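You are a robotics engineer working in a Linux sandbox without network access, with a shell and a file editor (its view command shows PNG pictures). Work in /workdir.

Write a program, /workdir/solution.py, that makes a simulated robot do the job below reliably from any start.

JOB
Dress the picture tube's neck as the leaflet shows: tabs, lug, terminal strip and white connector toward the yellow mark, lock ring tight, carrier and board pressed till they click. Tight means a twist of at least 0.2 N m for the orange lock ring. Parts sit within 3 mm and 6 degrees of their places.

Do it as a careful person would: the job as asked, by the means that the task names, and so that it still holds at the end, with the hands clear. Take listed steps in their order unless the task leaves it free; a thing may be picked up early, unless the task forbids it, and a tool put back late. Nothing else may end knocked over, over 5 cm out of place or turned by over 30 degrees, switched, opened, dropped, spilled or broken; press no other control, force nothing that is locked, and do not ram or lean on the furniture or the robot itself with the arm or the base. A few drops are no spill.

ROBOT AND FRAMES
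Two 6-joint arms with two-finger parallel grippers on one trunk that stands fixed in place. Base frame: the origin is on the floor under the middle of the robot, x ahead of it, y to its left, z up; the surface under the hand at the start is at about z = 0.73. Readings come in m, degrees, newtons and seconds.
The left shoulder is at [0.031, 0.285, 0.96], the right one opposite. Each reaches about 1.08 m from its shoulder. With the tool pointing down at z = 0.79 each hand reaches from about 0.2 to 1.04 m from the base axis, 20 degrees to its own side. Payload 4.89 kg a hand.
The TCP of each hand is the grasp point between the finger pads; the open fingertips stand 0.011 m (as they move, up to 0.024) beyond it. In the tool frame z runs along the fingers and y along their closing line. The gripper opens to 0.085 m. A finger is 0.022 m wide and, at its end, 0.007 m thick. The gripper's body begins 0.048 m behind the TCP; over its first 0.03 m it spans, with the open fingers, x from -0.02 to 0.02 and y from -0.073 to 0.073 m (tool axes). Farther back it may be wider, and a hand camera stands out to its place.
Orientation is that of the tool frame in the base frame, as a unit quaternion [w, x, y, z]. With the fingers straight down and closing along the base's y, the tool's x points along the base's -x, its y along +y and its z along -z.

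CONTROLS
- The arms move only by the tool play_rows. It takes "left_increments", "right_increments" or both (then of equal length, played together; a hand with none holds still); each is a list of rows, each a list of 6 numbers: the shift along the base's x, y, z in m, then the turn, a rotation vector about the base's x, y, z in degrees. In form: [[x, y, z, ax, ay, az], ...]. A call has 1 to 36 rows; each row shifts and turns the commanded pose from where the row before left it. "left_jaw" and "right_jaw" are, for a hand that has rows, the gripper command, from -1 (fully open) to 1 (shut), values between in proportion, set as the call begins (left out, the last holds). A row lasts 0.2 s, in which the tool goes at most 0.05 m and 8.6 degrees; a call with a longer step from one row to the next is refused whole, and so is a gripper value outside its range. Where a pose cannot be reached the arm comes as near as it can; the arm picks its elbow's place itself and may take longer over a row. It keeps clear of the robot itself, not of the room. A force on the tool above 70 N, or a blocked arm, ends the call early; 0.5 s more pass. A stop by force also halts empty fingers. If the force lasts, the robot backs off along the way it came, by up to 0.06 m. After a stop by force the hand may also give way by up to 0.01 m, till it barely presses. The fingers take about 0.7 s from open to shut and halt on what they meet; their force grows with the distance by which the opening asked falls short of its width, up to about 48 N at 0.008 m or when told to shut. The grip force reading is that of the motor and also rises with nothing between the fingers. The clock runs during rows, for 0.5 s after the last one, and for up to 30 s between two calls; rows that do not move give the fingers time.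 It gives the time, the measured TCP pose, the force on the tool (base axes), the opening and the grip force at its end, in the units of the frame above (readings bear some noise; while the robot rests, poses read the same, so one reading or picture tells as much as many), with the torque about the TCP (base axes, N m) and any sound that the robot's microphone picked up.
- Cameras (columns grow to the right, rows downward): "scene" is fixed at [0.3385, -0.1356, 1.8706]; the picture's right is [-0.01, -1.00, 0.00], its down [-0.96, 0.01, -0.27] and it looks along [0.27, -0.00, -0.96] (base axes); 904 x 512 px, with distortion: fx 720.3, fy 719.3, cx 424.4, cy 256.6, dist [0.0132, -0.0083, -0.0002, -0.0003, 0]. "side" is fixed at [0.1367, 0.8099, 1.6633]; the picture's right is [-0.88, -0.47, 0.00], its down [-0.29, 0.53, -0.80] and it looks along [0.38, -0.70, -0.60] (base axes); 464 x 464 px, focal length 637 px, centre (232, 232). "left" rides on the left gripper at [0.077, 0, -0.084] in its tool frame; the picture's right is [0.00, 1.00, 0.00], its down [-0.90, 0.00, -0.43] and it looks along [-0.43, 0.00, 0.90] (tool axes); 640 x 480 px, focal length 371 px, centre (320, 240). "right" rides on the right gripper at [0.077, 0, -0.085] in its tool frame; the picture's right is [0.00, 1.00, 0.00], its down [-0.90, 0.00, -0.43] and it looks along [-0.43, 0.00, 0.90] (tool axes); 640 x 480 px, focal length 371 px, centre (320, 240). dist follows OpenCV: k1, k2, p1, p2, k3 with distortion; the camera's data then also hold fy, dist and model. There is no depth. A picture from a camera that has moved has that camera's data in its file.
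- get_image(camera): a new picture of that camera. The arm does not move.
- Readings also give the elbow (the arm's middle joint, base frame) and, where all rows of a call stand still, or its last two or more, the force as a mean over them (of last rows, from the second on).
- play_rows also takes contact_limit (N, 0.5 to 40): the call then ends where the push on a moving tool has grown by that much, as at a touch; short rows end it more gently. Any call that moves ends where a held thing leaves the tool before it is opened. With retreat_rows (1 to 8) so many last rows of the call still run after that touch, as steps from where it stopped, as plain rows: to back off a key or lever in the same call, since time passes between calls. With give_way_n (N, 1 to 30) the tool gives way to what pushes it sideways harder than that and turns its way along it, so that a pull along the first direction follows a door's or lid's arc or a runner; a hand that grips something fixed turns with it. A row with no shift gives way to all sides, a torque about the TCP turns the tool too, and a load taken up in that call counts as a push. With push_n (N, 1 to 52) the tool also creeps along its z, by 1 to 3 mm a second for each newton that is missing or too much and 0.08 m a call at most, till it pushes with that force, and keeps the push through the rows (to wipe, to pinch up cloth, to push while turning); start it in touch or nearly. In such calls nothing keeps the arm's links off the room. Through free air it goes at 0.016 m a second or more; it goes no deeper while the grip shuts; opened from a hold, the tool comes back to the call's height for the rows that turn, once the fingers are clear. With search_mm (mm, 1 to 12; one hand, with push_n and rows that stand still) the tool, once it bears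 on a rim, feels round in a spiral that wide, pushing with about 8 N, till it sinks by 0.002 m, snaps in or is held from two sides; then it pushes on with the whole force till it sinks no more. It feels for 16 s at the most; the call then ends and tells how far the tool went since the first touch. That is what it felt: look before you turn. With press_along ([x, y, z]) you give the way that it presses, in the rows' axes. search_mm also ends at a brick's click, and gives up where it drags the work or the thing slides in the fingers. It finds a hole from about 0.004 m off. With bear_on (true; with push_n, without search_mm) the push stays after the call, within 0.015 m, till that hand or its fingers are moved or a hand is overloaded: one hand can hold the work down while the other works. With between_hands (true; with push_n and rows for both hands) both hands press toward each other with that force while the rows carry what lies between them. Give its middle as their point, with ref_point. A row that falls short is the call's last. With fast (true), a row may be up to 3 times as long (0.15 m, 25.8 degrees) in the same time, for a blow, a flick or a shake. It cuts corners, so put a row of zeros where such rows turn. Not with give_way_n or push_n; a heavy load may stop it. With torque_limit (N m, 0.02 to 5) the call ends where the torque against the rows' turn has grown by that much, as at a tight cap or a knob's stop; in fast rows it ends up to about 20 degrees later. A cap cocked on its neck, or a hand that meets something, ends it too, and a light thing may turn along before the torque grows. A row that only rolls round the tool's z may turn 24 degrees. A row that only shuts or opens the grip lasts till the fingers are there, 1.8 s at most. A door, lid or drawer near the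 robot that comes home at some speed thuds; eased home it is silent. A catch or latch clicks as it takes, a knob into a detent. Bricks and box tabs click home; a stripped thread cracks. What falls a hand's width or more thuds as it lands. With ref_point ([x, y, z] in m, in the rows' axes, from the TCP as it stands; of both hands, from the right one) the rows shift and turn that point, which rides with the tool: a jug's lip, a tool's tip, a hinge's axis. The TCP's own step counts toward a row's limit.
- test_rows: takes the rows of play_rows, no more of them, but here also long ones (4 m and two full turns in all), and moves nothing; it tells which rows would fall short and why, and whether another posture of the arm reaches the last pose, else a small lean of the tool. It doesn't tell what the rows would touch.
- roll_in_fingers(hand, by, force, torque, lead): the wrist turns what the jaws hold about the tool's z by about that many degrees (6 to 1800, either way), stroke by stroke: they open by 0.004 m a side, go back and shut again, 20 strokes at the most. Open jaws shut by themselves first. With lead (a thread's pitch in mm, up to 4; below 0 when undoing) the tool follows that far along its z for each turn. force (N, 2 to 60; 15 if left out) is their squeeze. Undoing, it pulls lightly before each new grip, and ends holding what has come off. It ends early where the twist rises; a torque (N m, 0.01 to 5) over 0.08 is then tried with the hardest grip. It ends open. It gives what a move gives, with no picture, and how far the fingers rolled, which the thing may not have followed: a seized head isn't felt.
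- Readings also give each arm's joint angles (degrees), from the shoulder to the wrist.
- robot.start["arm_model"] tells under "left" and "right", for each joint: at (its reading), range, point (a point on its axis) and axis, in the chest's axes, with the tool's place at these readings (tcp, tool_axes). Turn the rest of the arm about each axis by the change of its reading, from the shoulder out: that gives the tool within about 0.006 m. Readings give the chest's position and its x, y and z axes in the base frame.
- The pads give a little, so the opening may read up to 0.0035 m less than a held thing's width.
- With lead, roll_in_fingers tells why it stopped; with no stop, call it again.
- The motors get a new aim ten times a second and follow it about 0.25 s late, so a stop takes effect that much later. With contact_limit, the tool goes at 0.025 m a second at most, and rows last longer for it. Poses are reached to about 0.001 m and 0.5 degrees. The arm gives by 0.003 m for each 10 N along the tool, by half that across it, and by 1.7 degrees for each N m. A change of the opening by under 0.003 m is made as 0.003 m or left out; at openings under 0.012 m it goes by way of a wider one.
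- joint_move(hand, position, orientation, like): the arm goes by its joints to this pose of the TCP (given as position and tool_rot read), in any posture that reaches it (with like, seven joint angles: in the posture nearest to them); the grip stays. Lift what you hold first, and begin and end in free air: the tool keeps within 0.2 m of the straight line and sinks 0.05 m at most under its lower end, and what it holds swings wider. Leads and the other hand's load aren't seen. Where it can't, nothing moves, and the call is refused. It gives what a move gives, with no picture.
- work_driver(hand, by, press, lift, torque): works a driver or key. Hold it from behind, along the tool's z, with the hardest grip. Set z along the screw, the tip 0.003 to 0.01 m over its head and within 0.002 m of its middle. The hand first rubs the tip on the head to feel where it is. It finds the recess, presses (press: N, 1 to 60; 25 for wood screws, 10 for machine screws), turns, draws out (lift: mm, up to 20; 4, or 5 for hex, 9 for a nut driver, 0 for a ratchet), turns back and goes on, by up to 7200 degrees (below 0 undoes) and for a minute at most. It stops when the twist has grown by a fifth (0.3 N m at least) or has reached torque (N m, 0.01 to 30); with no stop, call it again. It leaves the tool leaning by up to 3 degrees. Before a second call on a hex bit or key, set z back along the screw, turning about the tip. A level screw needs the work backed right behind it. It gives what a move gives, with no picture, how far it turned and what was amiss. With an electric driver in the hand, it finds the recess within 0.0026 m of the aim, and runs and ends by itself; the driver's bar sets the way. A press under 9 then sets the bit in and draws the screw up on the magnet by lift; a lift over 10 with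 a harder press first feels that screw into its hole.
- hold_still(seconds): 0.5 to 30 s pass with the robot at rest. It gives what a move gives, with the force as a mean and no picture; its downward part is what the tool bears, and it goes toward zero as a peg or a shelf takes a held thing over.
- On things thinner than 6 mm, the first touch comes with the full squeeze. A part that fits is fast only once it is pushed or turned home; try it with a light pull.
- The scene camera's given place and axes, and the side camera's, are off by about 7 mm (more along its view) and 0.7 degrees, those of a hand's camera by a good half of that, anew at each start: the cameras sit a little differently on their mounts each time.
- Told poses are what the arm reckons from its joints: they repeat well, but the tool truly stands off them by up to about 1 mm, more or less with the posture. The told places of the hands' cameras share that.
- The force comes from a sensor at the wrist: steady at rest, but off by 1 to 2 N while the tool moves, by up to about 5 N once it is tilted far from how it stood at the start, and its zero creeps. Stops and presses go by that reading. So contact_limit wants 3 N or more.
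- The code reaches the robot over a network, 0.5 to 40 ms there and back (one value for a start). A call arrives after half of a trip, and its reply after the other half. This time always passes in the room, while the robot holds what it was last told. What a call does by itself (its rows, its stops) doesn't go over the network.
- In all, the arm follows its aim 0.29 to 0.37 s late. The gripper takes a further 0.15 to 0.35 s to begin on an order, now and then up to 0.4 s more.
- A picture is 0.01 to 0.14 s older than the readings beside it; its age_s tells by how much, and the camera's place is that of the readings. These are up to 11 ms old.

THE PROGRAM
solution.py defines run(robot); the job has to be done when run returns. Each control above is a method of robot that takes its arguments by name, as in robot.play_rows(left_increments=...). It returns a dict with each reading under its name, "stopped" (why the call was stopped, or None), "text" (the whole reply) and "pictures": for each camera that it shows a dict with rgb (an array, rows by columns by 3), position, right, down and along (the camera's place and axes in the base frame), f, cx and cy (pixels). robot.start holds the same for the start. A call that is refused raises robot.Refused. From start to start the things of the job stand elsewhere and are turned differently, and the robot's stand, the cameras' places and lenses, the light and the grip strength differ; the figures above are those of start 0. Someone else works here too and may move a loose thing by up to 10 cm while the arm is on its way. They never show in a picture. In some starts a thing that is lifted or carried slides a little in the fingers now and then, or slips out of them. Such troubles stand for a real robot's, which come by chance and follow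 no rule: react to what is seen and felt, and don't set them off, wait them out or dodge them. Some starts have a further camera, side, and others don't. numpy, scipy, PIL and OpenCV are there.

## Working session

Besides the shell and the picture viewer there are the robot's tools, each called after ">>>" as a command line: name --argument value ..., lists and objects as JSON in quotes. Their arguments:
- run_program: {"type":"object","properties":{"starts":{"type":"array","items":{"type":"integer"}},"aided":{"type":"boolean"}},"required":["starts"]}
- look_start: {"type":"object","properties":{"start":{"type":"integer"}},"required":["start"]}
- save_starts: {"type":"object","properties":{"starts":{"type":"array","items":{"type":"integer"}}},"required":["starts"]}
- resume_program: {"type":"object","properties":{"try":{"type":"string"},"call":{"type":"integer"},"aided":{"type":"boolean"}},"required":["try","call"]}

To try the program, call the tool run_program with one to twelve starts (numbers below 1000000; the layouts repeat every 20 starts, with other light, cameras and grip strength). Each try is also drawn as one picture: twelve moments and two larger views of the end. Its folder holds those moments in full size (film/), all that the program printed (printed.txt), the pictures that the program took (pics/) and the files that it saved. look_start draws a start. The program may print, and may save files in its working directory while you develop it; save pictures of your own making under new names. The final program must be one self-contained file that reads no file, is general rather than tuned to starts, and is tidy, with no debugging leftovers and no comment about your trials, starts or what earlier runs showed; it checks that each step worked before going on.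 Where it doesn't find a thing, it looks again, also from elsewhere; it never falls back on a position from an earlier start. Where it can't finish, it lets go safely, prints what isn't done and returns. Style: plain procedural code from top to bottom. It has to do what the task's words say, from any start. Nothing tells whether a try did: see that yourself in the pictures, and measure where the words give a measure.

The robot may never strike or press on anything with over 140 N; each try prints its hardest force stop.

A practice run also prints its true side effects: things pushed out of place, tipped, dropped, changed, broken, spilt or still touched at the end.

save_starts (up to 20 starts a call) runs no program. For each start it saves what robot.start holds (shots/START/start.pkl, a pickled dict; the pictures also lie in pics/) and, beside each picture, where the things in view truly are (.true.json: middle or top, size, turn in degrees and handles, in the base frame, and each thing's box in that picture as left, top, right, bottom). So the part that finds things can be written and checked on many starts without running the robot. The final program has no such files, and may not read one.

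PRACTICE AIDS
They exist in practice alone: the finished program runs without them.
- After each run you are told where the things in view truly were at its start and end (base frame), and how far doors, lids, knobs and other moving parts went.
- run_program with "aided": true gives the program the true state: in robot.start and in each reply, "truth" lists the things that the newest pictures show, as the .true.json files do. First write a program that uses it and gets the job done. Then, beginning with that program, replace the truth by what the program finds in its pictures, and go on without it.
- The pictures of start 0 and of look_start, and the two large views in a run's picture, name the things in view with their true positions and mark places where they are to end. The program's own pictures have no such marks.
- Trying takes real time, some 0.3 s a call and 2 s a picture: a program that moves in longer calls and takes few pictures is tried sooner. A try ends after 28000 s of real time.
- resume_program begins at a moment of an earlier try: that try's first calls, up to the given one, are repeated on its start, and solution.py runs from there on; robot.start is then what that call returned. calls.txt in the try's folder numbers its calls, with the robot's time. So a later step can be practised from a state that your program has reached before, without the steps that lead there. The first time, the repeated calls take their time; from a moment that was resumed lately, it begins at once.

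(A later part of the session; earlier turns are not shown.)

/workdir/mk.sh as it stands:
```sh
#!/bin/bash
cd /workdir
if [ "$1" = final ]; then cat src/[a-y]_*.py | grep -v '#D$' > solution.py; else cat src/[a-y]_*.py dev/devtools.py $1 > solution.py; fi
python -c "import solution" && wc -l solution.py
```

```bash
cd /workdir; cat src/e_motion.py src/f_scene.py src/g_plan.py
```

```text
# ---------------------------------------------------------------- moving

def reading(job, name):
    return np.array(job['reply'][job['hand'] + '_' + name])


def tcp(job):
    turn = Rotation.from_quat(np.roll(reading(job, 'tool_rot'), -1)).as_rotvec(degrees=True)
    return frame(reading(job, 'position'), turn)


def play(job, rows, opening=None, **limits):
    """Plays rows with the working hand and tells why they stopped early, if they did."""
    if opening is not None:
        limits[job['hand'] + '_jaw'] = float(np.clip(1 - 2 * opening / WIDE, -1, 1))
    for first in range(0, len(rows), 36):
        limits[job['hand'] + '_increments'] = np.array(rows[first:first + 36], float).tolist()
        job['reply'] = job['robot'].play_rows(**limits)
        heard = str(job['reply'].get('heard'))
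        job['clicks'] += heard.count('snap') - heard.count('pop')
        if job['reply']['stopped']:
            break
    return job['reply']['stopped']


def path(start, goal, pace=0.045):
    """Poses along a straight move, on which the wrist never turns through its stop."""
    yaws = np.array([tool_yaw(start), tool_yaw(goal)])
    leans = [Rotation.from_matrix((upright((0, 0, 0), -yaw) @ pose)[:3, :3]) for yaw, pose in zip(yaws, (start, goal))]
    swing = (leans[1] * leans[0].inv()).as_rotvec(degrees=True)
    shift = goal[:3, 3] - start[:3, 3]
    count = 1 + int(max(np.linalg.norm(shift) / pace, (abs(yaws[1] - yaws[0]) + np.linalg.norm(swing)) / 8))
    first = frame(turn=leans[0].as_rotvec(degrees=True))
    return [upright(start[:3, 3] + share * shift, yaws @ [1 - share, share]) @ frame(turn=share * swing) @ first
            for share in np.linspace(0, 1, count + 1)]


def rows_along(poses):
    return [np.r_[after[:3, 3] - before[:3, 3],
                  Rotation.from_matrix(after[:3, :3] @ before[:3, :3].T).as_rotvec(degrees=True)]
            for before, after in zip(poses, poses[1:])]


def move(job, goal, pace=0.045, opening=None, **limits):
    return play(job, rows_along(path(tcp(job), goal, pace)) + [STILL], opening, **limits)


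def glide(job, shift, pace=0.01, **limits):
    """Moves the aim by a shift, which keeps a fine alignment across it."""
    count = 1 + int(np.linalg.norm(shift) / pace)
    return play(job, [np.r_[shift, 0, 0, 0] / count] * count + [STILL], **limits)


def twist(job, angle, pace, pitch=0.0, **limits):
    """Rolls the hand about its own axis, counter-clockwise as seen from above, following a thread's pitch."""
    count = 1 + int(abs(angle) / (pace + 0.01))
    row = np.r_[pitch / 360 * UP, -tcp(job)[:3, 2]] * angle / count
    return play(job, [row] * count + [STILL], **limits)


def set_jaws(job, opening):
    play(job, [STILL] * 5, opening)


def align(job, goal):
    """Brings the fingertips closely over their place at the goal, the last bit by the wrist's finer steps.
    Each correction goes by a little hop, as the arm ignores the smallest moves."""
    hop = np.r_[MM * UP, 0, 0, 0]
    for _ in range(8):
        miss = apply(goal - tcp(job), overhang(0) * UP) * [1, 1, 0]
        if not 0.3 * MM < np.linalg.norm(miss) < 0.02:
            break
        swing = np.degrees(np.cross(miss, UP) / WRIST) * (np.linalg.norm(miss) < 1.3 * MM)
        play(job, [0.7 * np.r_[miss, swing] + hop, -hop, STILL])


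# ---------------------------------------------------------------- the hand's camera

def develop(job, shot):
    """Adds what follows from the camera's calibration: its true place, true colours and the fingers' mask."""
    mount, gain = job['cameras'].get(job['hand'], (np.eye(4), None))
    gain = colour_gain([shot]) if gain is None else gain
    picture = dict(shot, camera=shot['camera'] @ mount)
    picture['tone'] = np.log(cv2.GaussianBlur((shot['raw'] * gain / 255).astype(np.float32), (0, 0), 0.6) + 0.1)
    free = np.zeros(shot['raw'].shape[:2], np.uint8)
    free[2:-2, 2:-2] = 1
    balls = finger_balls(shot['opening'])
    middles = apply(shot['tool'], balls[:, :3])
    radii = 1.1 * balls[:, 3] * shot['f'] / apply(np.linalg.inv(picture['camera']), middles)[:, 2]
    for pixel, radius in zip(project(picture, middles), radii):
        cv2.circle(free, (round(pixel[0]), round(pixel[1])), round(radius), 0, -1)
    picture['free'] = free > 0
    picture['tone'][free == 0] = np.nan
    return picture


def shoot(job):
    image = job['robot'].get_image(camera=job['hand'])['pictures'][job['hand']]
    camera = frame(image['position'])
    camera[:3, :3] = Rotation.from_matrix(np.array([image['right'], image['down'], image['along']]).T).as_matrix()
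    return dict(raw=np.array(image['rgb']), camera=camera, tool=tcp(job), opening=reading(job, 'gripper_width'),
                f=image['f'], centre=np.array([image['cx'], image['cy']]) - 0.5)


def look(job):
    return develop(job, shoot(job))


def colour_gain(shots):
    """Channel gains that give the bench's mat its usual brightness and make the leaflet's paper neutral."""
    pixels = np.concatenate([cv2.blur(shot['raw'], (3, 3))[::3, ::3].reshape(-1, 3) for shot in shots]) / 255
    pixels = pixels[(pixels.min(1) > 0.1) & (pixels.max(1) < 0.97)]
    red, green, blue = np.log(pixels / MAT).T
    mat = pixels[(np.abs(red - blue) < 0.3) & (np.abs(green - (red + blue) / 2 - 0.03) < 0.07)]
    gain = MAT / np.median(np.r_[mat, [MAT]], 0)
    pixels = pixels * gain
    paper = pixels[(pixels.min(1) > 0.6) & (np.ptp(pixels, axis=1) < 0.1)]
    return gain / np.median(np.r_[paper / paper.mean(1, keepdims=True), np.ones((100, 3))], 0)


def calibrate(job, shots):
    """Finds how the camera really sits on its mount: rays to the same spot from different poses must meet."""
    sift = cv2.SIFT_create(1500)
    features = [sift.detectAndCompute(cv2.cvtColor(shot['raw'], cv2.COLOR_RGB2GRAY), None) for shot in shots]
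    pairs = np.array([(one, other, *features[one][0][first.queryIdx].pt, *features[other][0][first.trainIdx].pt)
                      for one in range(len(shots)) for other in range(one)
                      for first, second in cv2.BFMatcher().knnMatch(features[one][1], features[other][1], k=2)
                      if first.distance < 0.7 * second.distance])
    pairs = pairs[np.abs(pairs[:, 2:4] - pairs[:, 4:]).sum(1) > 6]
    told = np.array([shot['camera'] for shot in shots])

    def misses(mount):
        cameras = (told @ frame(MM * mount[:3], mount[3:]))[pairs[:, :2].astype(int)]
        local = (pairs[:, 2:].reshape(-1, 2, 2) - 0.25 - shots[0]['centre']) / shots[0]['f']
        rays = unit(np.einsum('npij,npj->npi', cameras[..., :3, :3], np.dstack([local, np.ones((len(pairs), 2))])))
        planes = np.cross((cameras[:, 1, :3, 3] - cameras[:, 0, :3, 3])[:, None], rays)
        return shots[0]['f'] * np.sum(planes[:, 0] * rays[:, 1], 1) / np.linalg.norm(planes, axis=(1, 2))

    mount = np.zeros(6)
    pairs = pairs[np.abs(misses(mount)) < 20]
    for scale in (3, 1, 0.4):
        mount = least_squares(misses, mount, loss='cauchy', f_scale=scale).x
    job['cameras'][job['hand']] = frame(MM * mount[:3], mount[3:]), colour_gain(shots)
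    return np.sum(np.abs(misses(mount)) < 0.7) > 150


# ---------------------------------------------------------------- finding things

CELL = 2 * MM
PLAN = np.stack(np.meshgrid(np.arange(0.3, 1.1, CELL), np.arange(-0.8, 0.5, CELL), indexing='ij'), -1)
SLANT = frame(turn=(0, 61, 0))      # of the leaflet's face


def from_above(picture, image, height):
    """An image of the picture's size, laid onto the floor plan at a height."""
    pixels = project(picture, np.dstack([PLAN, np.full(PLAN.shape[:2], height)]))
    return cv2.remap(image.astype(np.float32), pixels.astype(np.float32), None, cv2.INTER_LINEAR)


def off_leaflet(job, picture):
    """A mask of the pixels that show neither the fingers nor the leaflet with its drawings."""
    face = apply(job['leaflet'] @ SLANT, np.c_[outline(SHAPES['leaflet'][0], 0.004, 0.01)[0], np.zeros(96)])
    face = face[apply(np.linalg.inv(picture['camera']), face)[:, 2] > 0.02]
    mask = picture['free'].astype(np.float32)
    if len(face):
        cv2.fillConvexPoly(mask, cv2.convexHull(project(picture, face).astype(np.int32)), 0)
    return mask


def showing(pictures, point):
    result = []
    for picture in pictures:
        across, down = project(picture, point)
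        height, width = picture['free'].shape
        if 15 < across < width - 15 and 15 < down < height - 15 and picture['free'][int(down), int(across)]:
            result.append(picture)
    return result


def find_tube(pictures):
    """The tube's frame on the table, from the yellow mark and the stand that it lies on; None if unseen."""
    shape, fits = SHAPES['stand'], [(None, 0.45, None)]
    for picture in pictures:
        yellow = from_above(picture, likeness(picture, 'yellow'), TABLE + 0.012) > 0.4
        count, labels = cv2.connectedComponents(yellow.astype(np.uint8))
        blobs = [PLAN[labels == label] for label in range(1, count)]
        marks = [blob.mean(0) for blob in blobs if 180 < len(blob) * (CELL / MM) ** 2 < 600]
        for mark, yaw in product(marks, range(-180, 180, 5)):
            pose = upright((*mark, TABLE), yaw) @ frame((-0.067, 0, 0))
            fits.append((pose, match(shape, pose, STILL[None], sight(shape, pose, [picture]), 6 * MM)[0], picture))
    pose, _, picture = best(fits)
    return None if pose is None else refine(shape, pose, [picture], [2 * MM, 2 * MM, 0, 0, 0, 2])[0]


def find_bench(pictures):
    """The lowest and the highest corner (x, y) of the green bench top; None if unseen."""
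    mat = np.max([from_above(picture, likeness(picture, 'mat'), TABLE) for picture in pictures], 0)
    mat = cv2.morphologyEx((cv2.blur(mat, (3, 3)) > 0.5).astype(np.uint8), cv2.MORPH_OPEN, np.ones((5, 5)))
    if mat.sum() * CELL ** 2 < 0.02:
        return None
    _, labels, stats, _ = cv2.connectedComponentsWithStats(mat)
    large = 1 + np.flatnonzero(stats[1:, cv2.CC_STAT_AREA] > 0.1 * stats[1:, cv2.CC_STAT_AREA].max())
    return np.percentile(PLAN[np.isin(labels, large)], [0.3, 99.7], axis=0)


def on_bench(job, places, margin=0.0):
    return np.all((places > job['bench'][0] + margin) & (places < job['bench'][1] - margin), -1)


def find_leaflet(job, pictures):
    """The frame at the middle of the leaflet's lower edge, x toward its reader."""
    shape = SHAPES['leaflet']
    pose = upright((*job['bench'].mean(0), TABLE), yaw_of(job['tube']))
    for step, count, turn in ((0.016, 16, 8), (0.006, 4, 3), (0.002, 4, 1)):
        offsets = step * np.arange(-count, count + 1)
        changes = np.array([(x, y, 0, 0, 0, 0) for x in offsets for y in offsets])
        trials = [pose @ upright((0, 0, 0), turn * k) for k in range(-2, 3)]
        scores = np.array([match(shape, trial @ SLANT, changes, sight(shape, trial @ SLANT, pictures), step)
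                           for trial in trials])
        which, where = np.unravel_index(scores.argmax(), scores.shape)
        pose = shifted(trials[which], changes[where, :3])
    return pose


def find_woodwork(job, pictures):
    """Points on the tops of the peg boards and of the somewhat higher rails."""
    masks = [off_leaflet(job, picture) for picture in pictures]
    votes = sum(from_above(picture, (likeness(picture, 'wood') - 0.35) * mask, TABLE + 0.01)
                for picture, mask in zip(pictures, masks))
    wood = (votes > 0) & on_bench(job, PLAN)
    wood = cv2.morphologyEx(wood.astype(np.uint8), cv2.MORPH_OPEN, np.ones((3, 3)))
    broad = cv2.dilate(cv2.erode(wood, np.ones((11, 11))), np.ones((17, 17)))
    return np.c_[PLAN[wood > 0], TABLE + np.where(broad[wood > 0], 0.008, 0.012)]


def hints(job, name, picture):
    """Places where a picture shows a patch with the colour and outline of a part's main solid."""
    solid = SHAPES[name][0]
    level = TABLE + np.mean(RESTS[name]) + solid['high']
    patch = from_above(picture, likeness(picture, solid['colour']) * off_leaflet(job, picture), level)
    span = np.arange(-1, 1.001, 1 / round(np.linalg.norm(solid['half']) / CELL + 4))
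    cells = np.stack(np.meshgrid(span, span, [0], indexing='ij'), -1)[:, :, 0] * CELL * (len(span) // 2)
    yaws = np.arange(0, 180, 12 if solid['keyed'] else 180)
    responses = []
    for yaw in yaws:
        body = inside(solid, apply(upright((0, 0, 0), -yaw), cells)).astype(np.float32)
        around = cv2.dilate(body, np.ones((9, 9))) - cv2.dilate(body, np.ones((3, 3)))
        responses.append(cv2.filter2D(patch, -1, body / body.sum() - around / around.sum()))
    response = np.max(responses, 0) * on_bench(job, PLAN, -0.08)
    peaks = np.argwhere((response == cv2.dilate(response, np.ones((21, 21)))) & (response > 0.12))
    for row, column in sorted(peaks, key=lambda peak: -response[tuple(peak)])[:4]:
        pixel = project(picture, np.r_[PLAN[row, column], level])
        yaw = yaws[np.argmax([each[row, column] for each in responses])]
        tops = [on_level(picture, pixel, TABLE + rest + solid['high']) for rest in RESTS[name]]
        yield response[row, column], [upright(top - solid['high'] * UP, yaw) for top in tops]


def body_of(shape):
    """A shape without its tab, lug, strip or connector."""
    return [solid for solid in shape if solid is shape[0] or not solid['keyed']]


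def fit_part(name, pose, pictures, depth):
    """Fits a part whose turn is unknown. Returns its pose and score."""
    shape, body = SHAPES[name], body_of(SHAPES[name])
    spread = np.array([2.5 * MM, 2.5 * MM, depth, LEANS[name], LEANS[name], 4])
    if name == 'overturned yoke':       # it may have keeled over to any side
        pose = best(refine(body, pose @ frame(turn=(*lean, 0)), pictures, spread * [2, 2, 0, 1, 1, 0], reach=6 * MM)
                    for lean in product((-36, 0, 36), repeat=2))[0]
    pose = refine(body, pose, pictures, spread, reach=3.5 * MM)[0]
    if not LEANS[name]:
        pose = best_turn(shape, pose, pictures, range(0, 360, 90 if name == 'board' else 12))
    pose = refine(shape, pose, pictures, [0.3 * MM, 0.3 * MM, depth / 5, 0, 0, 1.5], reach=0.5 * MM)[0]
    return pose, belief(shape, pose, pictures) * (pose[2, 3] > TABLE + min(RESTS[name]) - 0.008)


def find_parts(job, name, pictures):
    """The poses and scores of what looks like a loose part of that name, best first."""
    wanted = max(1, sum(part['name'] == name for part in job['parts'][job['done']:]))
    found, candidates = [], [hint for picture in pictures for hint in hints(job, name, picture)]
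    for _, poses in sorted(candidates, key=lambda hint: -hint[0]):
        if len(found) > 5 or sum(score > 1.4 * FOUND for _, score in distinct(found)) >= wanted:
            break
        if any(np.linalg.norm((pose - other)[:2, 3]) < 0.012 for pose in poses for other, _ in found):
            continue
        results = []
        for pose in poses:
            views = showing(pictures, apply(pose, SHAPES[name][0]['high'] * UP))
            views = sorted(views, key=lambda view: np.linalg.norm(view['camera'][:3, 3] - pose[:3, 3]))[:3]
            if views:
                results.append(fit_part(name, pose, views, 1.5 * MM if len(views) > 1 else 0))
        found += distinct(results)[:1]
    return distinct(found)


def distinct(found):
    """The best of the fits at each place, best first."""
    found = sorted(found, key=lambda result: -result[1])
    return [(pose, score) for index, (pose, score) in enumerate(found)
            if all(np.linalg.norm((pose - other)[:2, 3]) > 0.025 for other, _ in found[:index])]


# ---------------------------------------------------------------- keeping clear of things

def surface(shape, pose):
    """Points on the sides and tops of a shape's solids."""
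    points = []
    for solid in shape:
        ticks = [np.linspace(-half, half, 2 + int(half / 0.002)) * 0.99 for half in solid['half']]
        top = solid['middle'] + np.stack(np.meshgrid(*ticks), -1).reshape(-1, 2)
        top, rim = top[inside(solid, top)], outline(solid, 0, 0.004)[0]
        points.append(np.c_[top, np.full(len(top), solid['high'])])
        points += [np.c_[rim, np.full(len(rim), z)] for z in np.arange(solid['high'], solid['low'] - MM, -0.004)]
    return apply(pose, np.concatenate(points))


def loose(job):
    return [part for part in job['parts'][job['done']:] if part['pose'] is not None]


def map_obstacles(job, wanted=None):
    """Notes what stands in the way, each with the margin to keep, leaving out the wanted part."""
    tent = np.r_[np.linspace((0, 0), (-0.147, 0.266), 60), np.linspace((-0.147, 0.266), (-0.193, 0), 30)]
    leaflet = apply(job['leaflet'], [(x, y, z) for x, z in tent for y in np.linspace(-0.21, 0.21, 85)])
    tall = [surface(BARE_TUBE + DRESSING * (job['done'] > 1), job['tube'])]
    tall += [surface(PEG, upright((*place, TABLE), 0)) for place in job['pegs']
             if wanted is None or np.linalg.norm(place - wanted['pose'][:2, 3]) > 0.008]
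    tall += [surface(SHAPES[part['name']], part['pose']) for part in loose(job) if part is not wanted]
    job['obstacles'] = [(cKDTree(leaflet), 4 * MM), (cKDTree(np.concatenate(tall)), MM), (cKDTree(job['woodwork']), 0)]


def clearance(job, poses, balls):
    """The least room, up to 2 cm, between the hand at these poses and the things and walls around."""
    middles = np.concatenate([apply(pose, balls[:, :3]) for pose in poses])
    radii = np.tile(balls[:, 3], len(poses))
    gaps = [np.min(tree.query(middles, distance_upper_bound=0.09)[0] - radii) - margin
            for tree, margin in job['obstacles']]
    gaps.append(job['bench'][1, 0] - np.max(middles[:, 0] + radii))
    gaps.append(min(apply(pose, -WRIST * UP)[1] for pose in poses) - job['bench'][0, 1] - FOREARM)
    return min(0.02, *gaps)


def reachable(job, poses):
    rows = [row.tolist() for row in rows_along([tcp(job), tool(poses[0][:3, 3]), *poses])]
    return 'fall short' not in job['robot'].test_rows(**{job['hand'] + '_increments': rows})['text']


def raised(pose, height):
    return shifted(pose, max(height - pose[2, 3], 0) * UP)


def swept_balls(job, opening):
    """Balls that fill the hand all the while its jaws go to an opening."""
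    width = reading(job, 'gripper_width')
    stages = [width] if opening is None else np.linspace(width, opening, 2 + int(abs(opening - width) / 0.02))
    return np.concatenate([hand_balls(stage) for stage in stages])


def travel(job, goal, opening=None, load=None):
    """Goes up, across and down, no higher than it takes to stay clear. Tells whether it arrived."""
    start, balls = tcp(job), swept_balls(job, opening)
    if load is not None:
        points = surface(SHAPES[load['name']], load['hold'])[::5]
        balls = np.r_[balls, np.c_[points, np.full(len(points), 0.008)]]
    lowest = TABLE + 0.07 + np.max(balls[:, 2] + balls[:, 3])
    for height in np.arange(lowest, 1.1, 0.02):
        if clearance(job, path(raised(start, height), raised(goal, height), 0.012), balls) > 0.007:
            break
    if height > start[2, 3] and move(job, raised(start, height), 0.025):
        return False
    if move(job, raised(goal, height), opening=opening):
        return False
    return height <= goal[2, 3] or not move(job, goal, 0.025)


def vantage(job, point, yaws, opening):
    """The lowest clear pose of the hand over a point, at one of the yaws; None if there is none."""
    place = np.array([point[0], max(point[1], job['bench'][0, 1] + FOREARM + 0.009), point[2]])
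    for rise in np.arange(0, 0.26, 0.02):
        for back in (0, 0.03, 0.06):
            for yaw in yaws:
                pose = tool(place + [-back, 0, rise], yaw)
                if (YAWS[0] <= yaw <= YAWS[1] and clearance(job, column(pose), hand_balls(opening)) > 0.008
                        and reachable(job, [pose])):
                    return pose
    return None


def column(pose):
    return [shifted(pose, rise * UP) for rise in (0, 0.012, 0.03, 0.05, 0.075, 0.1, 0.13)]


# ---------------------------------------------------------------- choosing a grip

def coil_grips(part):
    """Pinches of the coil's rod, all round it and leaning a little, as deep as the table allows."""
    rod = zip(*outline(SHAPES['coil'][0], 0.005, 0.008))
    tips = np.array([(x, y, overhang(0.01)) for x in (-0.011, 0.011) for y in (-0.018, 0.018)])
    for (point, normal), side, tilt, roll in product(rod, (-90, 90), (0, -12, 12, -24, 24), (0, -7, 7)):
        grip = tool((*point, 0.005), np.degrees(np.arctan2(normal[1], normal[0])) + side, tilt, roll)
        grip = grip @ frame((0, 0, 0.006 - overhang(0.01)))
        lift = max(TABLE + 0.7 * MM - apply(part['pose'] @ grip, tips)[:, 2].min(), 0)
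        if lift < 2.5 * MM + 0.008 * np.sin(np.radians(abs(tilt))):
            on_corner = 2 * abs(normal[0] * normal[1])
            yield abs(tilt) / 24 + abs(roll) / 20 + lift / (3 * MM) + on_corner, shifted(grip, lift * UP), 0.011, 0.011


def overturned_grips(part):
    """Grips across the round top of an overturned part, with the fingers about level with each other."""
    width, tips = GRIPS[part['name']]
    for turn, tilt in product(range(0, 360, 10), range(-40, 41, 10)):
        grip = tool((0, 0, 0), turn, tilt) @ frame((0, 0, -tips - overhang(width)))
        _, sideways, downward = (part['pose'] @ grip)[2, :3]
        if abs(sideways) < 0.2 and downward < -0.75:
            yield 5 * (abs(sideways) + 1 + downward) + abs(tilt) / 30, grip, width, 0.01


def grips(part, leaning):
    """Ways to take a part: (cost, tool pose in the part's frame, width of the hold, spare opening on the approach)."""
    if part['name'] == 'coil':
        return list(coil_grips(part))
    if part['name'] in OVERTURNED:
        return list(overturned_grips(part))
    width, *depths = GRIPS[part['name']]
    turns = range(-45, 46, 15) if is_keyed(part) else range(-180, 180, 15)
    if part['name'] == 'board':
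        turns = (0, -90, 90, 180)
    elif leaning and is_keyed(part):
        turns = [*turns, *range(135, 226, 15)]
    options = []
    for tilt, turn, spare in product((0, -10, 10, -20, 20) if leaning else (0,), turns, (0.016, 0.008)):
        cost = abs(turn) / 90 * is_keyed(part) + (spare < 0.016) + abs(tilt) / 10
        dip = 0.011 * np.sin(np.radians(abs(tilt)))
        holds = [(2 * (tips > depths[0]), max(tips, depths[0] + dip) * UP, width) for tips in depths
                 if part['pose'][2, 3] + tips > TABLE + 0.5 * MM or tips == depths[-1]]
        if part['name'] == 'board' and leaning and turn % 180 == 0:     # by its connector, where room is short
            holds.append((5, (0.0187, 0, 0.015 + dip), 0.02))
        options += [(cost + extra, tool(point, 180 + turn, tilt) @ frame((0, 0, -overhang(span))), span, spare)
                    for extra, point, span in holds]
    return options


def is_keyed(part):
    return any(solid['keyed'] for solid in SHAPES[part['name']])


def seats(job, part, grip):
    """The poses in which the part may end on the tube."""
    seat = job['tube'] @ frame(part['seat'] * UP)
    if part['name'] == 'coil':
        return [seat, seat @ upright((0, 0, 0), 180)]
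    return [seat if is_keyed(part) else seat @ upright((0, 0, 0), 180 - tool_yaw(grip))]


def plan_grip(job, part, to_seat):
    """The best grip that the working hand can make where the part lies and, if asked, at its seat."""
    options = []
    for cost, grip, width, spare in grips(part, not to_seat):
        for seat in seats(job, part, grip) if to_seat else [part['pose']]:
            poses = [part['pose'] @ grip, seat @ grip]
            yaws = np.array([tool_yaw(pose) for pose in poses])
            if np.all((yaws > YAWS[0]) & (yaws < YAWS[1])):
                misses = sum(abs(wrap(yaws[0] - yaw, 180)) < 30 for yaw in part['missed'])
                strain = np.abs(yaws).sum() / 300 + 5 * poses[0][0, 3]
                options.append((cost + 2 * misses + strain, grip, width, width + spare, seat))
    options.sort(key=lambda option: option[0])
    plan = None
    for cost, grip, width, opening, seat in options:
        if plan is not None and cost >= plan['cost']:
            break
        pose, balls = part['pose'] @ grip, hand_balls(opening)
        poses = column(pose) + column(shifted(seat @ grip, 0.018 * UP)) * (part['name'] == 'coil')
        room = clearance(job, poses[::7], balls)
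        room = clearance(job, poses, balls) if room > 0 else room
        cost += max(0.005 - room, 0) / MM
        if room > 0 and (plan is None or cost < plan['cost']) and reachable(job, [shifted(pose, 0.13 * UP), pose]):
            plan = dict(cost=cost, grip=grip, width=width, opening=opening, seat=seat)
    return plan
```

```bash
cd /workdir; sed -n '/STEP 9/,$p' runs/061_start156/printed.txt | cut -c1-170 | head -60; for s in 141 153; do sed -n '/STEP 9/,/STEP 10/p' runs/061_start$s/printed.txt | cut -c1-170 | grep -E "stroke|tabs"; done
```

```text
STEP 9 lock call 448 t 609 cpu 51
  inspect lock right E[-0.3 -0.1 -0.1] -0.0 tilt 0/0 [0.75, 0.72] [(0.81, -50), (0.81, 5)]
  plan cost 0.0 0.06 [-0.    -0.     0.024]
  ALIGN 8 [-0.89  0.51] close_on 470
  take lock yaw 1 lean 0 off [ 0.9 -0.1 -0.3] 
  turn lock 0.0 seen [ 0.2  0.3 -1. ] belief 0.58 err E[-0.3 -0.1 -0.5] -0.0 tilt 0/0
  ALIGN 8 [0.19 0.41] thread_on 486
  down lock 5.2 [-0.4  0.   1.3]
  stroke 16 True [ 0.9 -1.4 -0.4] 500
  stroke -60 False [-0.1 -1.3  2.2] 506
  stroke 210 False [ 2.1  1.8 -0.5] 515
  ALIGN 8 [-0.42  0.12] regrip_lock 526
  stroke 479 False [-1.7 -1.3 -0.4] 529
  stroke 750 False [-0.2 -0.9 -0.4] 535
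  stroke 1020 False [ 0.7 -1.1 -0.8] 545
  ALIGN 8 [-0.71 -0.21] regrip_lock 556
  stroke 1026 True [ 0.3 -0.1 -0.2] 559
  tabs [-1.6 -3.6 -2.2] yaw 15 TRUE [-1, -1, -1] carrier 91 rel 56 z 0.889
  tabs [2.4 0.5 1.7] yaw 19 TRUE [3, 3, 3] carrier 95 rel 56 z 0.889
  tabs [-2.2 -2.9 -2.2] yaw 3 TRUE [-1, -1, -1] carrier 91 rel 44 z 0.889
  tabs [1.9 1.2 1.7] yaw 7 TRUE [3, 3, 3] carrier 95 rel 44 z 0.889
  tabs [-3.7 -3.4 -2.7] yaw -8 TRUE [-2, -3, -2] carrier 90 rel 35 z 0.889
  tabs [0.7 1.  1.7] yaw -4 TRUE [2, 2, 2] carrier 94 rel 35 z 0.889
  tabs [-2.  -0.7 -0.4] yaw -14 TRUE [0, 0, 0] carrier 92 rel 28 z 0.889
  tabs [ 0.  -0.2  0.4] yaw 0 TRUE [1, 1, 1] carrier 93 rel 28 z 0.889
STEP 10 board call 586 t 875 cpu 52
  inspect board left E[-0.6  0.1 -0. ] 0.3 tilt 0/0 [0.7, 0.67] [(0.802, -2), (0.801, 33)]
  plan cost 1.35 0.064 [-0.    -0.     0.024]
  ALIGN 8 [-0.26 -0.34] close_on 680
  take board yaw 52 lean 0 off [ 0.4  0.3 -0.5] 
  inspect board right E[-0.2  0.  -0.4] -0.4 tilt 0/0 [0.62, 0.71] [(0.801, 55), (0.8, -1)]
  plan cost 0.0 0.064 [ 0.    -0.     0.024]
  take board yaw 0 lean 0 off [-0.6 -0.4  0.6] 
  turn board -0.1 seen [ 0.6  0.4 -1. ] belief 0.67 err E[-0.1 -0.6 -0.3] 0.0 tilt 0/0
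  down board 1.1 [ 0.  -0.9  0.7]
  press 0 [-4.1 -2.8 21.1] 0.0105 sank 0.0003
  press 1 [-6.2 -3.1 31.4] 0.0165 sank 0.0016
  turn board -0.3 seen [ 0.2  0.1 -1. ] belief 0.8 err E[-0.1 -0.3 -0.4] -0.3 tilt 0/0
Done.
real 957 cpu 56
                                                                                                                                                                          
  stroke 270 False [2.5 2.7 0.3] 473
  stroke 540 False [-1.7  1.1  0.2] 480
  stroke 809 False [-1.1  0.9  0. ] 486
  stroke 1066 True [-0.8  0.9  0.2] 492
  tabs [-2.5 -0.7 -3.6] yaw 15 TRUE [-2, -2, -4] carrier 84 rel 16 z 0.889
  tabs [1.1 3.  0. ] yaw 19 TRUE [2, 2, 0] carrier 88 rel 16 z 0.889
  tabs [-2.9 -0.4 -3.3] yaw 4 TRUE [-2, -1, -4] carrier 85 rel 3 z 0.889
  tabs [2.1 4.3 1.6] yaw 8 TRUE [3, 3, 1] carrier 90 rel 3 z 0.889
  tabs [-3.4 -1.  -3.7] yaw -7 TRUE [-2, -2, -5] carrier 84 rel -7 z 0.889
  tabs [1.8 4.3 1.2] yaw -3 TRUE [3, 3, 0] carrier 89 rel -7 z 0.889
  tabs [-1.7  1.4 -1.4] yaw -14 TRUE [0, 0, -3] carrier 86 rel -15 z 0.889
  tabs [0.6 3.5 0.9] yaw -12 TRUE [2, 2, -1] carrier 88 rel -15 z 0.889
  tabs [1.4 3.8 1. ] yaw 0 TRUE [2, 2, -1] carrier 88 rel -15 z 0.889
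  stroke 270 False [ 0.7  0.5 -0.7] 496
  stroke 540 False [ 0.2  1.1 -0.6] 506
  stroke 810 False [ 0.5  0.1 -0.9] 520
  stroke 1067 True [ 0.9  1.1 -0.8] 534
  tabs [ 0.7 -0.4  1.5] yaw 15 TRUE [0, -1, 2] carrier 84 rel 25 z 0.889
  tabs [-3.5 -3.7 -2.8] yaw -1 TRUE [-4, -4, -2] carrier 80 rel 13 z 0.889
  tabs [1.4 1.1 2.1] yaw 4 TRUE [1, 0, 3] carrier 85 rel 13 z 0.889
  tabs [-3.6 -3.6 -2. ] yaw -12 TRUE [-4, -5, -2] carrier 80 rel 2 z 0.889
  tabs [-0.1 -0.3  1.2] yaw -8 TRUE [0, -1, 1] carrier 84 rel 2 z 0.889
  tabs [-1.8 -1.7 -0.5] yaw -15 TRUE [-2, -2, 0] carrier 82 rel 1 z 0.889
  tabs [-0.4 -0.9  0.1] yaw 0 TRUE [-1, -2, 0] carrier 83 rel 0 z 0.889
```

```bash
cd /workdir; cp -r src src_v5; ./mk.sh final; awk 'length>120' solution.py; grep -n "DEV\|truth\|pickle\|open(" solution.py; grep -n "print" solution.py; python -m pyflakes solution.py 2>&1 | head
```

```text
1576 solution.py
1571:        print('A move was refused:', refusal)
1576:    print('Not fitted as the leaflet shows: ' + ', '.join(undone) if undone else 'Done.')
python3.13: No module named pyflakes
```

>>> run_program --starts '[200,202,204,206,208,209,211,212]'

```text
start 200: the program ran to its end; ended at 867 s after 601 calls; force stops 0; side effects: none; picture: runs/062_start200/film.png
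truly, at the start (base frame, m): black degaussing coil middle [0.83, -0.429, 0.741], turned -110.0 degrees; copper deflection yoke middle [0.76, 0.005, 0.752], turned -20.0 degrees; steel clamp band middle [0.596, 0.029, 0.756], turned -130.0 degrees; red magnet ring middle [0.677, -0.322, 0.754], turned -40.0 degrees; white spacer ring middle [0.599, 0.103, 0.754], turned -90.0 degrees; green magnet ring middle [0.675, 0.024, 0.754], turned -65.0 degrees; white spacer ring middle [0.681, -0.393, 0.754], turned -90.0 degrees; blue magnet ring middle [0.594, -0.313, 0.754], turned -125.0 degrees; black ring carrier middle [0.681, 0.103, 0.771], turned 90.0 degrees; orange lock ring middle [0.599, -0.393, 0.757], turned 90.0 degrees; green neck board middle [0.565, 0.157, 0.74], turned -90.0 degrees; folded teal t-shirt middle [0.534, 0.383, 0.759], turned -89.0 degrees
truly, at the end (base frame, m): black degaussing coil middle [0.68, -0.144, 0.777], turned -90.0 degrees; copper deflection yoke middle [0.68, -0.145, 0.833], turned -91.0 degrees; steel clamp band middle [0.677, -0.145, 0.849], turned -90.0 degrees; red magnet ring middle [0.673, -0.145, 0.862], turned -89.0 degrees; white spacer ring middle [0.68, -0.145, 0.877], turned -95.0 degrees; green magnet ring middle [0.673, -0.145, 0.872], turned -88.0 degrees; white spacer ring middle [0.68, -0.145, 0.867], turned -92.0 degrees; blue magnet ring middle [0.674, -0.145, 0.882], turned -89.0 degrees; black ring carrier middle [0.68, -0.145, 0.875], turned 95.0 degrees; orange lock ring middle [0.68, -0.145, 0.889], turned 75.0 degrees; green neck board middle [0.68, -0.145, 0.922], turned -90.0 degrees; folded teal t-shirt middle [0.534, 0.383, 0.759], turned -89.0 degrees; folded teal t-shirt middle [0.541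, 0.386, 0.739], turned -91.0 degrees
Done.

start 202: the program ran to its end; ended at 977 s after 643 calls; force stops 0; side effects: none; picture: runs/062_start202/film.png
truly, at the start (base frame, m): black degaussing coil middle [0.845, -0.478, 0.741], turned -60.0 degrees; copper deflection yoke middle [0.76, 0.005, 0.752], turned -20.0 degrees; steel clamp band middle [0.596, 0.029, 0.756], turned -130.0 degrees; red magnet ring middle [0.677, -0.322, 0.754], turned -40.0 degrees; white spacer ring middle [0.599, 0.103, 0.754], turned -90.0 degrees; green magnet ring middle [0.674, 0.024, 0.754], turned -69.0 degrees; white spacer ring middle [0.681, -0.393, 0.754], turned -90.0 degrees; blue magnet ring middle [0.594, -0.313, 0.754], turned -125.0 degrees; black ring carrier middle [0.681, 0.103, 0.771], turned 90.0 degrees; orange lock ring middle [0.599, -0.393, 0.757], turned 90.0 degrees; green neck board middle [0.648, 0.169, 0.74], turned 86.0 degrees
truly, at the end (base frame, m): black degaussing coil middle [0.681, -0.145, 0.777], turned 89.0 degrees; copper deflection yoke middle [0.68, -0.145, 0.833], turned -88.0 degrees; steel clamp band middle [0.677, -0.145, 0.849], turned -91.0 degrees; red magnet ring middle [0.674, -0.145, 0.862], turned -90.0 degrees; white spacer ring middle [0.68, -0.145, 0.877], turned 66.0 degrees; green magnet ring middle [0.674, -0.145, 0.872], turned -91.0 degrees; white spacer ring middle [0.68, -0.145, 0.867], turned -89.0 degrees; blue magnet ring middle [0.674, -0.145, 0.882], turned -92.0 degrees; black ring carrier middle [0.68, -0.145, 0.875], turned 84.0 degrees; orange lock ring middle [0.68, -0.145, 0.889], turned 80.0 degrees; green neck board middle [0.68, -0.145, 0.922], turned -90.0 degrees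; folded teal t-shirt middle [0.534, 0.383, 0.759], turned -89.0 degrees; folded teal t-shirt middle [0.541, 0.386, 0.739], turned -91.0 degrees
Done.

start 204: the program ran to its end; ended at 827 s after 562 calls; force stops 0; side effects: none; picture: runs/062_start204/film.png
truly, at the start (base frame, m): black degaussing coil middle [0.797, -0.478, 0.741], turned -72.0 degrees; copper deflection yoke middle [0.71, 0.005, 0.752], turned -20.0 degrees; steel clamp band middle [0.546, 0.029, 0.756], turned -130.0 degrees; red magnet ring middle [0.627, -0.322, 0.754], turned -40.0 degrees; white spacer ring middle [0.549, 0.103, 0.754], turned -90.0 degrees; green magnet ring middle [0.625, 0.024, 0.754], turned -65.0 degrees; white spacer ring middle [0.631, -0.393, 0.754], turned -90.0 degrees; blue magnet ring middle [0.544, -0.313, 0.754], turned -125.0 degrees; black ring carrier middle [0.631, 0.103, 0.771], turned 90.0 degrees; orange lock ring middle [0.549, -0.393, 0.757], turned 90.0 degrees; green neck board middle [0.737, 0.166, 0.74], turned 33.0 degrees
truly, at the end (base frame, m): black degaussing coil middle [0.63, -0.143, 0.777], turned -91.0 degrees; copper deflection yoke middle [0.63, -0.145, 0.833], turned -90.0 degrees; steel clamp band middle [0.627, -0.145, 0.849], turned -90.0 degrees; red magnet ring middle [0.624, -0.145, 0.862], turned -92.0 degrees; white spacer ring middle [0.631, -0.145, 0.877], turned -88.0 degrees; green magnet ring middle [0.624, -0.145, 0.872], turned -91.0 degrees; white spacer ring middle [0.63, -0.145, 0.867], turned -95.0 degrees; blue magnet ring middle [0.624, -0.145, 0.882], turned -91.0 degrees; black ring carrier middle [0.63, -0.145, 0.875], turned 89.0 degrees; orange lock ring middle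 [0.63, -0.145, 0.889], turned 70.0 degrees; green neck board middle [0.63, -0.145, 0.922], turned -90.0 degrees; folded teal t-shirt middle [0.484, 0.383, 0.759], turned -89.0 degrees; folded teal t-shirt middle [0.491, 0.386, 0.739], turned -91.0 degrees
Done.

start 206: the program ran to its end; ended at 844 s after 580 calls; force stops 0; side effects: none; picture: runs/062_start206/film.png
truly, at the start (base frame, m): black degaussing coil middle [0.839, -0.399, 0.741], turned -91.0 degrees; copper deflection yoke middle [0.76, 0.005, 0.752], turned -20.0 degrees; steel clamp band middle [0.596, 0.03, 0.756], turned -130.0 degrees; red magnet ring middle [0.677, -0.322, 0.754], turned -40.0 degrees; white spacer ring middle [0.599, 0.103, 0.754], turned -90.0 degrees; green magnet ring middle [0.675, 0.024, 0.754], turned -65.0 degrees; white spacer ring middle [0.681, -0.393, 0.754], turned -90.0 degrees; blue magnet ring middle [0.594, -0.313, 0.754], turned -125.0 degrees; black ring carrier middle [0.681, 0.103, 0.771], turned 90.0 degrees; orange lock ring middle [0.599, -0.393, 0.757], turned 90.0 degrees; green neck board middle [0.737, 0.164, 0.74], turned -91.0 degrees; folded teal t-shirt middle [0.533, 0.383, 0.759], turned -89.0 degrees; folded teal t-shirt middle [0.541, 0.386, 0.739], turned -91.0 degrees
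truly, at the end (base frame, m): black degaussing coil middle [0.68, -0.145, 0.777], turned -89.0 degrees; copper deflection yoke middle [0.68, -0.145, 0.833], turned -89.0 degrees; steel clamp band middle [0.677, -0.145, 0.849], turned -89.0 degrees; red magnet ring middle [0.674, -0.144, 0.862], turned -90.0 degrees; white spacer ring middle [0.68, -0.144, 0.877], turned -87.0 degrees; green magnet ring middle [0.673, -0.145, 0.872], turned -90.0 degrees; white spacer ring middle [0.68, -0.145, 0.867], turned -83.0 degrees; blue magnet ring middle [0.673, -0.145, 0.882], turned -90.0 degrees; black ring carrier middle [0.68, -0.145, 0.875], turned 98.0 degrees; orange lock ring middle [0.68, -0.145, 0.889], turned 82.0 degrees; green neck board middle [0.68, -0.145, 0.922], turned -90.0 degrees; folded teal t-shirt middle [0.533, 0.383, 0.759], turned -89.0 degrees; folded teal t-shirt middle [0.541, 0.386, 0.739], turned -91.0 degrees
Done.

start 208: the program ran to its end; ended at 876 s after 603 calls; force stops 0; side effects: none; picture: runs/062_start208/film.png
truly, at the start (base frame, m): black degaussing coil middle [0.807, -0.448, 0.741], turned 7.0 degrees; copper deflection yoke middle [0.505, -0.213, 0.752], turned -7.0 degrees; steel clamp band middle [0.546, -0.021, 0.756], turned -130.0 degrees; red magnet ring middle [0.627, -0.373, 0.754], turned -41.0 degrees; white spacer ring middle [0.549, 0.053, 0.754], turned -90.0 degrees; green magnet ring middle [0.625, -0.026, 0.754], turned -65.0 degrees; white spacer ring middle [0.631, -0.443, 0.754], turned -90.0 degrees; blue magnet ring middle [0.544, -0.363, 0.754], turned -125.0 degrees; black ring carrier middle [0.631, 0.053, 0.771], turned 90.0 degrees; orange lock ring middle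 [0.549, -0.443, 0.757], turned 90.0 degrees; green neck board middle [0.727, 0.111, 0.74], turned -37.0 degrees
truly, at the end (base frame, m): black degaussing coil middle [0.63, -0.195, 0.777], turned 89.0 degrees; copper deflection yoke middle [0.63, -0.195, 0.833], turned -90.0 degrees; steel clamp band middle [0.626, -0.195, 0.849], turned -90.0 degrees; red magnet ring middle [0.624, -0.195, 0.862], turned -90.0 degrees; white spacer ring middle [0.63, -0.195, 0.877], turned -82.0 degrees; green magnet ring middle [0.624, -0.195, 0.872], turned -90.0 degrees; white spacer ring middle [0.63, -0.195, 0.867], turned -88.0 degrees; blue magnet ring middle [0.624, -0.194, 0.882], turned -91.0 degrees; black ring carrier middle [0.63, -0.195, 0.875], turned 86.0 degrees; orange lock ring middle [0.63, -0.195, 0.889], turned 80.0 degrees; green neck board middle [0.63, -0.195, 0.922], turned -90.0 degrees; folded teal t-shirt middle [0.484, 0.333, 0.759], turned -89.0 degrees; folded teal t-shirt middle [0.491, 0.336, 0.739], turned -91.0 degrees
Done.

start 209: the program ran to its end; ended at 828 s after 561 calls; force stops 0; side effects: none; picture: runs/062_start209/film.png
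truly, at the start (base frame, m): black degaussing coil middle [0.854, -0.43, 0.742], turned -153.0 degrees; copper deflection yoke middle [0.76, 0.005, 0.752], turned -20.0 degrees; steel clamp band middle [0.596, 0.03, 0.756], turned -130.0 degrees; red magnet ring middle [0.677, -0.322, 0.754], turned -40.0 degrees; white spacer ring middle [0.599, 0.103, 0.754], turned -90.0 degrees; green magnet ring middle [0.675, 0.024, 0.754], turned -65.0 degrees; white spacer ring middle [0.681, -0.393, 0.754], turned -90.0 degrees; blue magnet ring middle [0.594, -0.313, 0.754], turned -125.0 degrees; black ring carrier middle [0.681, 0.103, 0.771], turned 90.0 degrees; orange lock ring middle [0.599, -0.393, 0.757], turned 90.0 degrees; green neck board middle [0.565, -0.045, 0.74], turned -69.0 degrees
truly, at the end (base frame, m): black degaussing coil middle [0.679, -0.144, 0.777], turned 91.0 degrees; copper deflection yoke middle [0.68, -0.145, 0.833], turned -91.0 degrees; steel clamp band middle [0.676, -0.144, 0.849], turned -89.0 degrees; red magnet ring middle [0.673, -0.144, 0.862], turned -89.0 degrees; white spacer ring middle [0.68, -0.144, 0.877], turned -93.0 degrees; green magnet ring middle [0.673, -0.145, 0.872], turned -89.0 degrees; white spacer ring middle [0.68, -0.145, 0.867], turned -89.0 degrees; blue magnet ring middle [0.674, -0.144, 0.882], turned -89.0 degrees; black ring carrier middle [0.68, -0.145, 0.875], turned 88.0 degrees; orange lock ring middle [0.68, -0.145, 0.889], turned 70.0 degrees; green neck board middle [0.68, -0.145, 0.922], turned -90.0 degrees; folded teal t-shirt middle [0.533, 0.383, 0.759], turned -89.0 degrees; folded teal t-shirt middle [0.541, 0.386, 0.739], turned -91.0 degrees
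Done.

start 211: the program ran to its end; ended at 846 s after 613 calls; force stops 0; side effects: none; picture: runs/062_start211/film.png
truly, at the start (base frame, m): black degaussing coil middle [0.805, -0.499, 0.741], turned 1.0 degrees; copper deflection yoke middle [0.5, -0.128, 0.752], turned -75.0 degrees; steel clamp band middle [0.546, -0.021, 0.756], turned -130.0 degrees; red magnet ring middle [0.627, -0.372, 0.754], turned -40.0 degrees; white spacer ring middle [0.549, 0.053, 0.754], turned -90.0 degrees; green magnet ring middle [0.625, -0.026, 0.754], turned -65.0 degrees; white spacer ring middle [0.631, -0.443, 0.754], turned -90.0 degrees; blue magnet ring middle [0.544, -0.363, 0.754], turned -125.0 degrees; black ring carrier middle [0.631, 0.053, 0.771], turned 90.0 degrees; orange lock ring middle [0.549, -0.443, 0.757], turned 90.0 degrees; green neck board middle [0.751, 0.09, 0.74], turned 122.0 degrees
truly, at the end (base frame, m): black degaussing coil middle [0.632, -0.195, 0.777], turned 91.0 degrees; copper deflection yoke middle [0.63, -0.195, 0.833], turned -89.0 degrees; steel clamp band middle [0.626, -0.195, 0.849], turned -89.0 degrees; red magnet ring middle [0.494, -0.099, 0.736], turned -97.0 degrees; white spacer ring middle [0.499, -0.099, 0.751], turned -97.0 degrees; green magnet ring middle [0.493, -0.099, 0.746], turned -96.0 degrees; white spacer ring middle [0.5, -0.1, 0.741], turned -105.0 degrees; blue magnet ring middle [0.624, -0.195, 0.855], turned -89.0 degrees; black ring carrier middle [0.499, -0.1, 0.749], turned 83.0 degrees; orange lock ring middle [0.549, -0.443, 0.757], turned 90.0 degrees; green neck board middle [0.751, 0.09, 0.74], turned 122.0 degrees; folded teal t-shirt middle [0.484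, 0.333, 0.759], turned -89.0 degrees; folded teal t-shirt middle [0.491, 0.336, 0.739], turned -91.0 degrees
Not fitted as the leaflet shows: blue, lock, board

start 212: the program ran to its end; ended at 851 s after 589 calls; force stops 0; side effects: none; picture: runs/062_start212/film.png
truly, at the start (base frame, m): black degaussing coil middle [0.854, -0.414, 0.742], turned 136.0 degrees; copper deflection yoke middle [0.76, 0.005, 0.752], turned -20.0 degrees; steel clamp band middle [0.596, 0.029, 0.756], turned -130.0 degrees; red magnet ring middle [0.677, -0.322, 0.754], turned -40.0 degrees; white spacer ring middle [0.599, 0.103, 0.754], turned -90.0 degrees; green magnet ring middle [0.675, 0.024, 0.754], turned -65.0 degrees; white spacer ring middle [0.681, -0.393, 0.754], turned -90.0 degrees; blue magnet ring middle [0.594, -0.313, 0.754], turned -125.0 degrees; black ring carrier middle [0.681, 0.103, 0.771], turned 90.0 degrees; orange lock ring middle [0.599, -0.393, 0.757], turned 90.0 degrees; green neck board middle [0.878, 0.164, 0.74], turned 62.0 degrees; folded teal t-shirt middle [0.534, 0.383, 0.759], turned -89.0 degrees; folded teal t-shirt middle [0.541, 0.386, 0.739], turned -91.0 degrees
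truly, at the end (base frame, m): black degaussing coil middle [0.68, -0.143, 0.777], turned 91.0 degrees; copper deflection yoke middle [0.68, -0.145, 0.833], turned -89.0 degrees; steel clamp band middle [0.676, -0.145, 0.849], turned -90.0 degrees; red magnet ring middle [0.674, -0.145, 0.862], turned -90.0 degrees; white spacer ring middle [0.68, -0.145, 0.877], turned -89.0 degrees; green magnet ring middle [0.674, -0.145, 0.872], turned -90.0 degrees; white spacer ring middle [0.68, -0.145, 0.867], turned -89.0 degrees; blue magnet ring middle [0.673, -0.145, 0.882], turned -92.0 degrees; black ring carrier middle [0.68, -0.145, 0.875], turned 95.0 degrees; orange lock ring middle [0.68, -0.145, 0.889], turned 72.0 degrees; green neck board middle [0.68, -0.145, 0.922], turned -90.0 degrees; folded teal t-shirt middle [0.534, 0.383, 0.759], turned -89.0 degrees; folded teal t-shirt middle [0.541, 0.386, 0.739], turned -91.0 degrees
Done.
```

View /workdir/runs/062_start211/film.png

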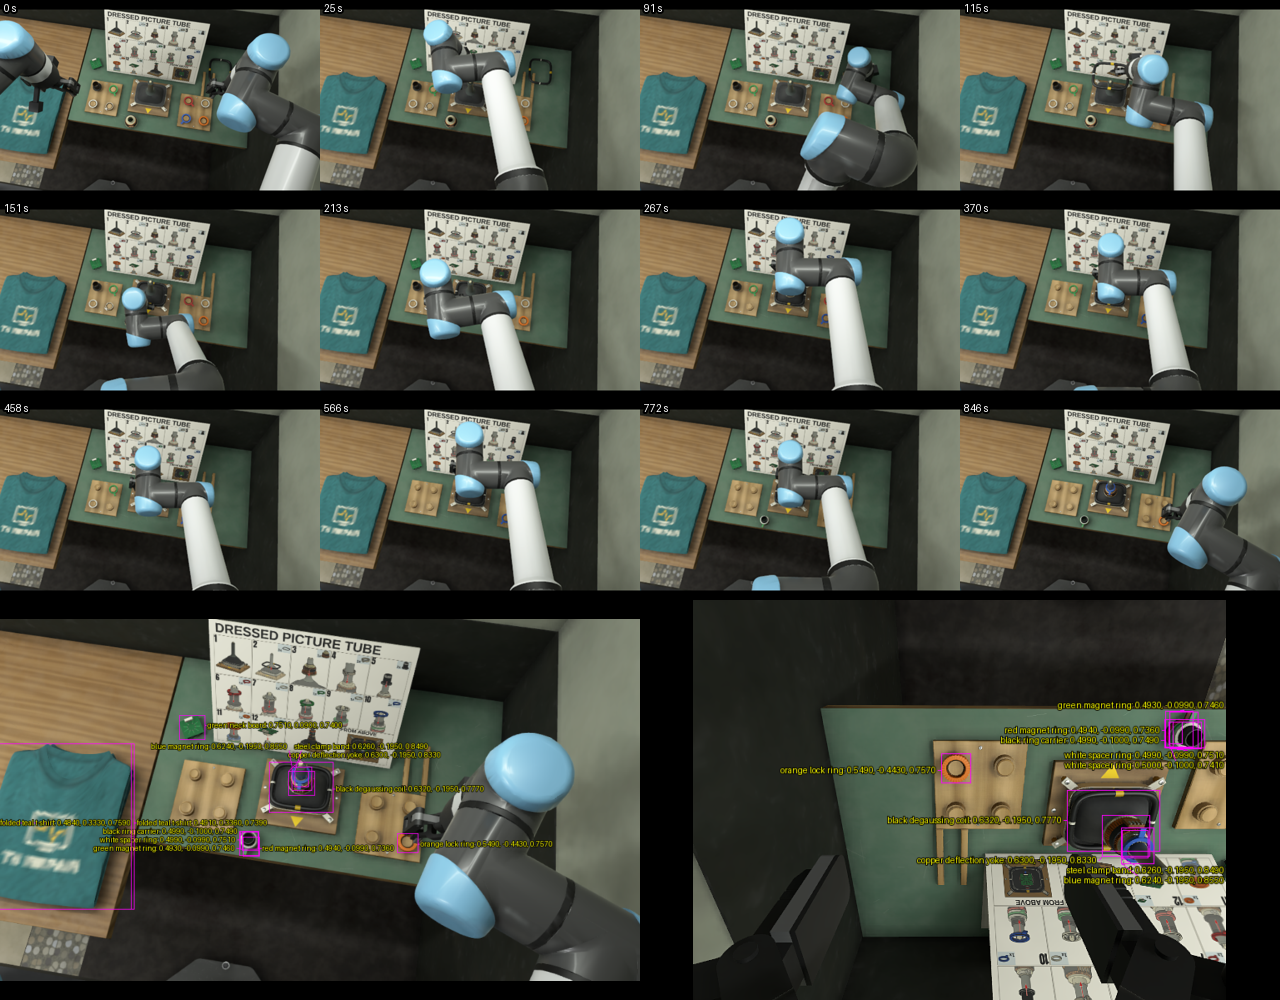

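```bash
cd /workdir/runs/062_start211; ls; ls pics | wc -l; head -c 1500 calls.txt; grep -n -i "pop\|snap\|thud\|left the\|slid" calls.txt | cut -c1-200 | head
```

```text
calls.txt
film
film.png
pics
printed.txt
solution.py
186
1 0.1 s get_image
2 0.1 s get_image
3 1.3 s play_rows
4 3.9 s play_rows
5 5.0 s play_rows
6 6.2 s play_rows
7 6.2 s get_image
8 7.7 s play_rows
9 7.7 s get_image
10 9.7 s play_rows
11 9.7 s get_image
12 11.8 s play_rows
13 11.8 s get_image
14 13.1 s play_rows
15 13.1 s get_image
16 14.9 s play_rows
17 14.9 s get_image
18 19.2 s play_rows
19 20.8 s play_rows
20 20.8 s get_image
21 22.9 s play_rows
22 22.9 s get_image
23 25.0 s play_rows
24 25.0 s get_image
25 29.4 s play_rows
26 29.4 s get_image
27 33.5 s play_rows
28 33.5 s get_image
29 37.5 s play_rows
30 37.6 s get_image
31 67.6 s test_rows
32 72.0 s test_rows
33 73.5 s test_rows
34 78.0 s play_rows
35 79.0 s play_rows
36 79.0 s get_image
37 79.0 s test_rows
38 80.3 s play_rows
39 83.4 s play_rows
40 84.6 s play_rows
41 84.6 s get_image
42 85.7 s test_rows
43 87.6 s test_rows
44 91.4 s play_rows
45 93.1 s play_rows
46 94.3 s play_rows
47 95.6 s play_rows
48 96.8 s play_rows
49 98.1 s play_rows
50 99.3 s play_rows
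51 100.6 s play_rows
52 101.8 s play_rows
53 103.0 s play_rows
54 105.1 s play_rows
55 107.3 s play_rows
56 108.8 s play_rows
57 111.8 s play_rows
58 115.0 s play_rows
59 116.2 s play_rows
60 117.5 s play_rows
61 118.7 s play_rows
62 120.0 s play_rows
63 127.9 s play_rows
64 128.9 s play_rows
65 131.0 s play_rows
66 133.6 s play_rows
67 134.7 s play_rows
68 137.5 s play_rows
69 137.5 s get_image
70 142.0 s play_rows
71 142.0 s get_image
72 142.2 s test_rows
73 145.7 s play_rows
74 147.7 s play_rows
75 149.3 s play_
```

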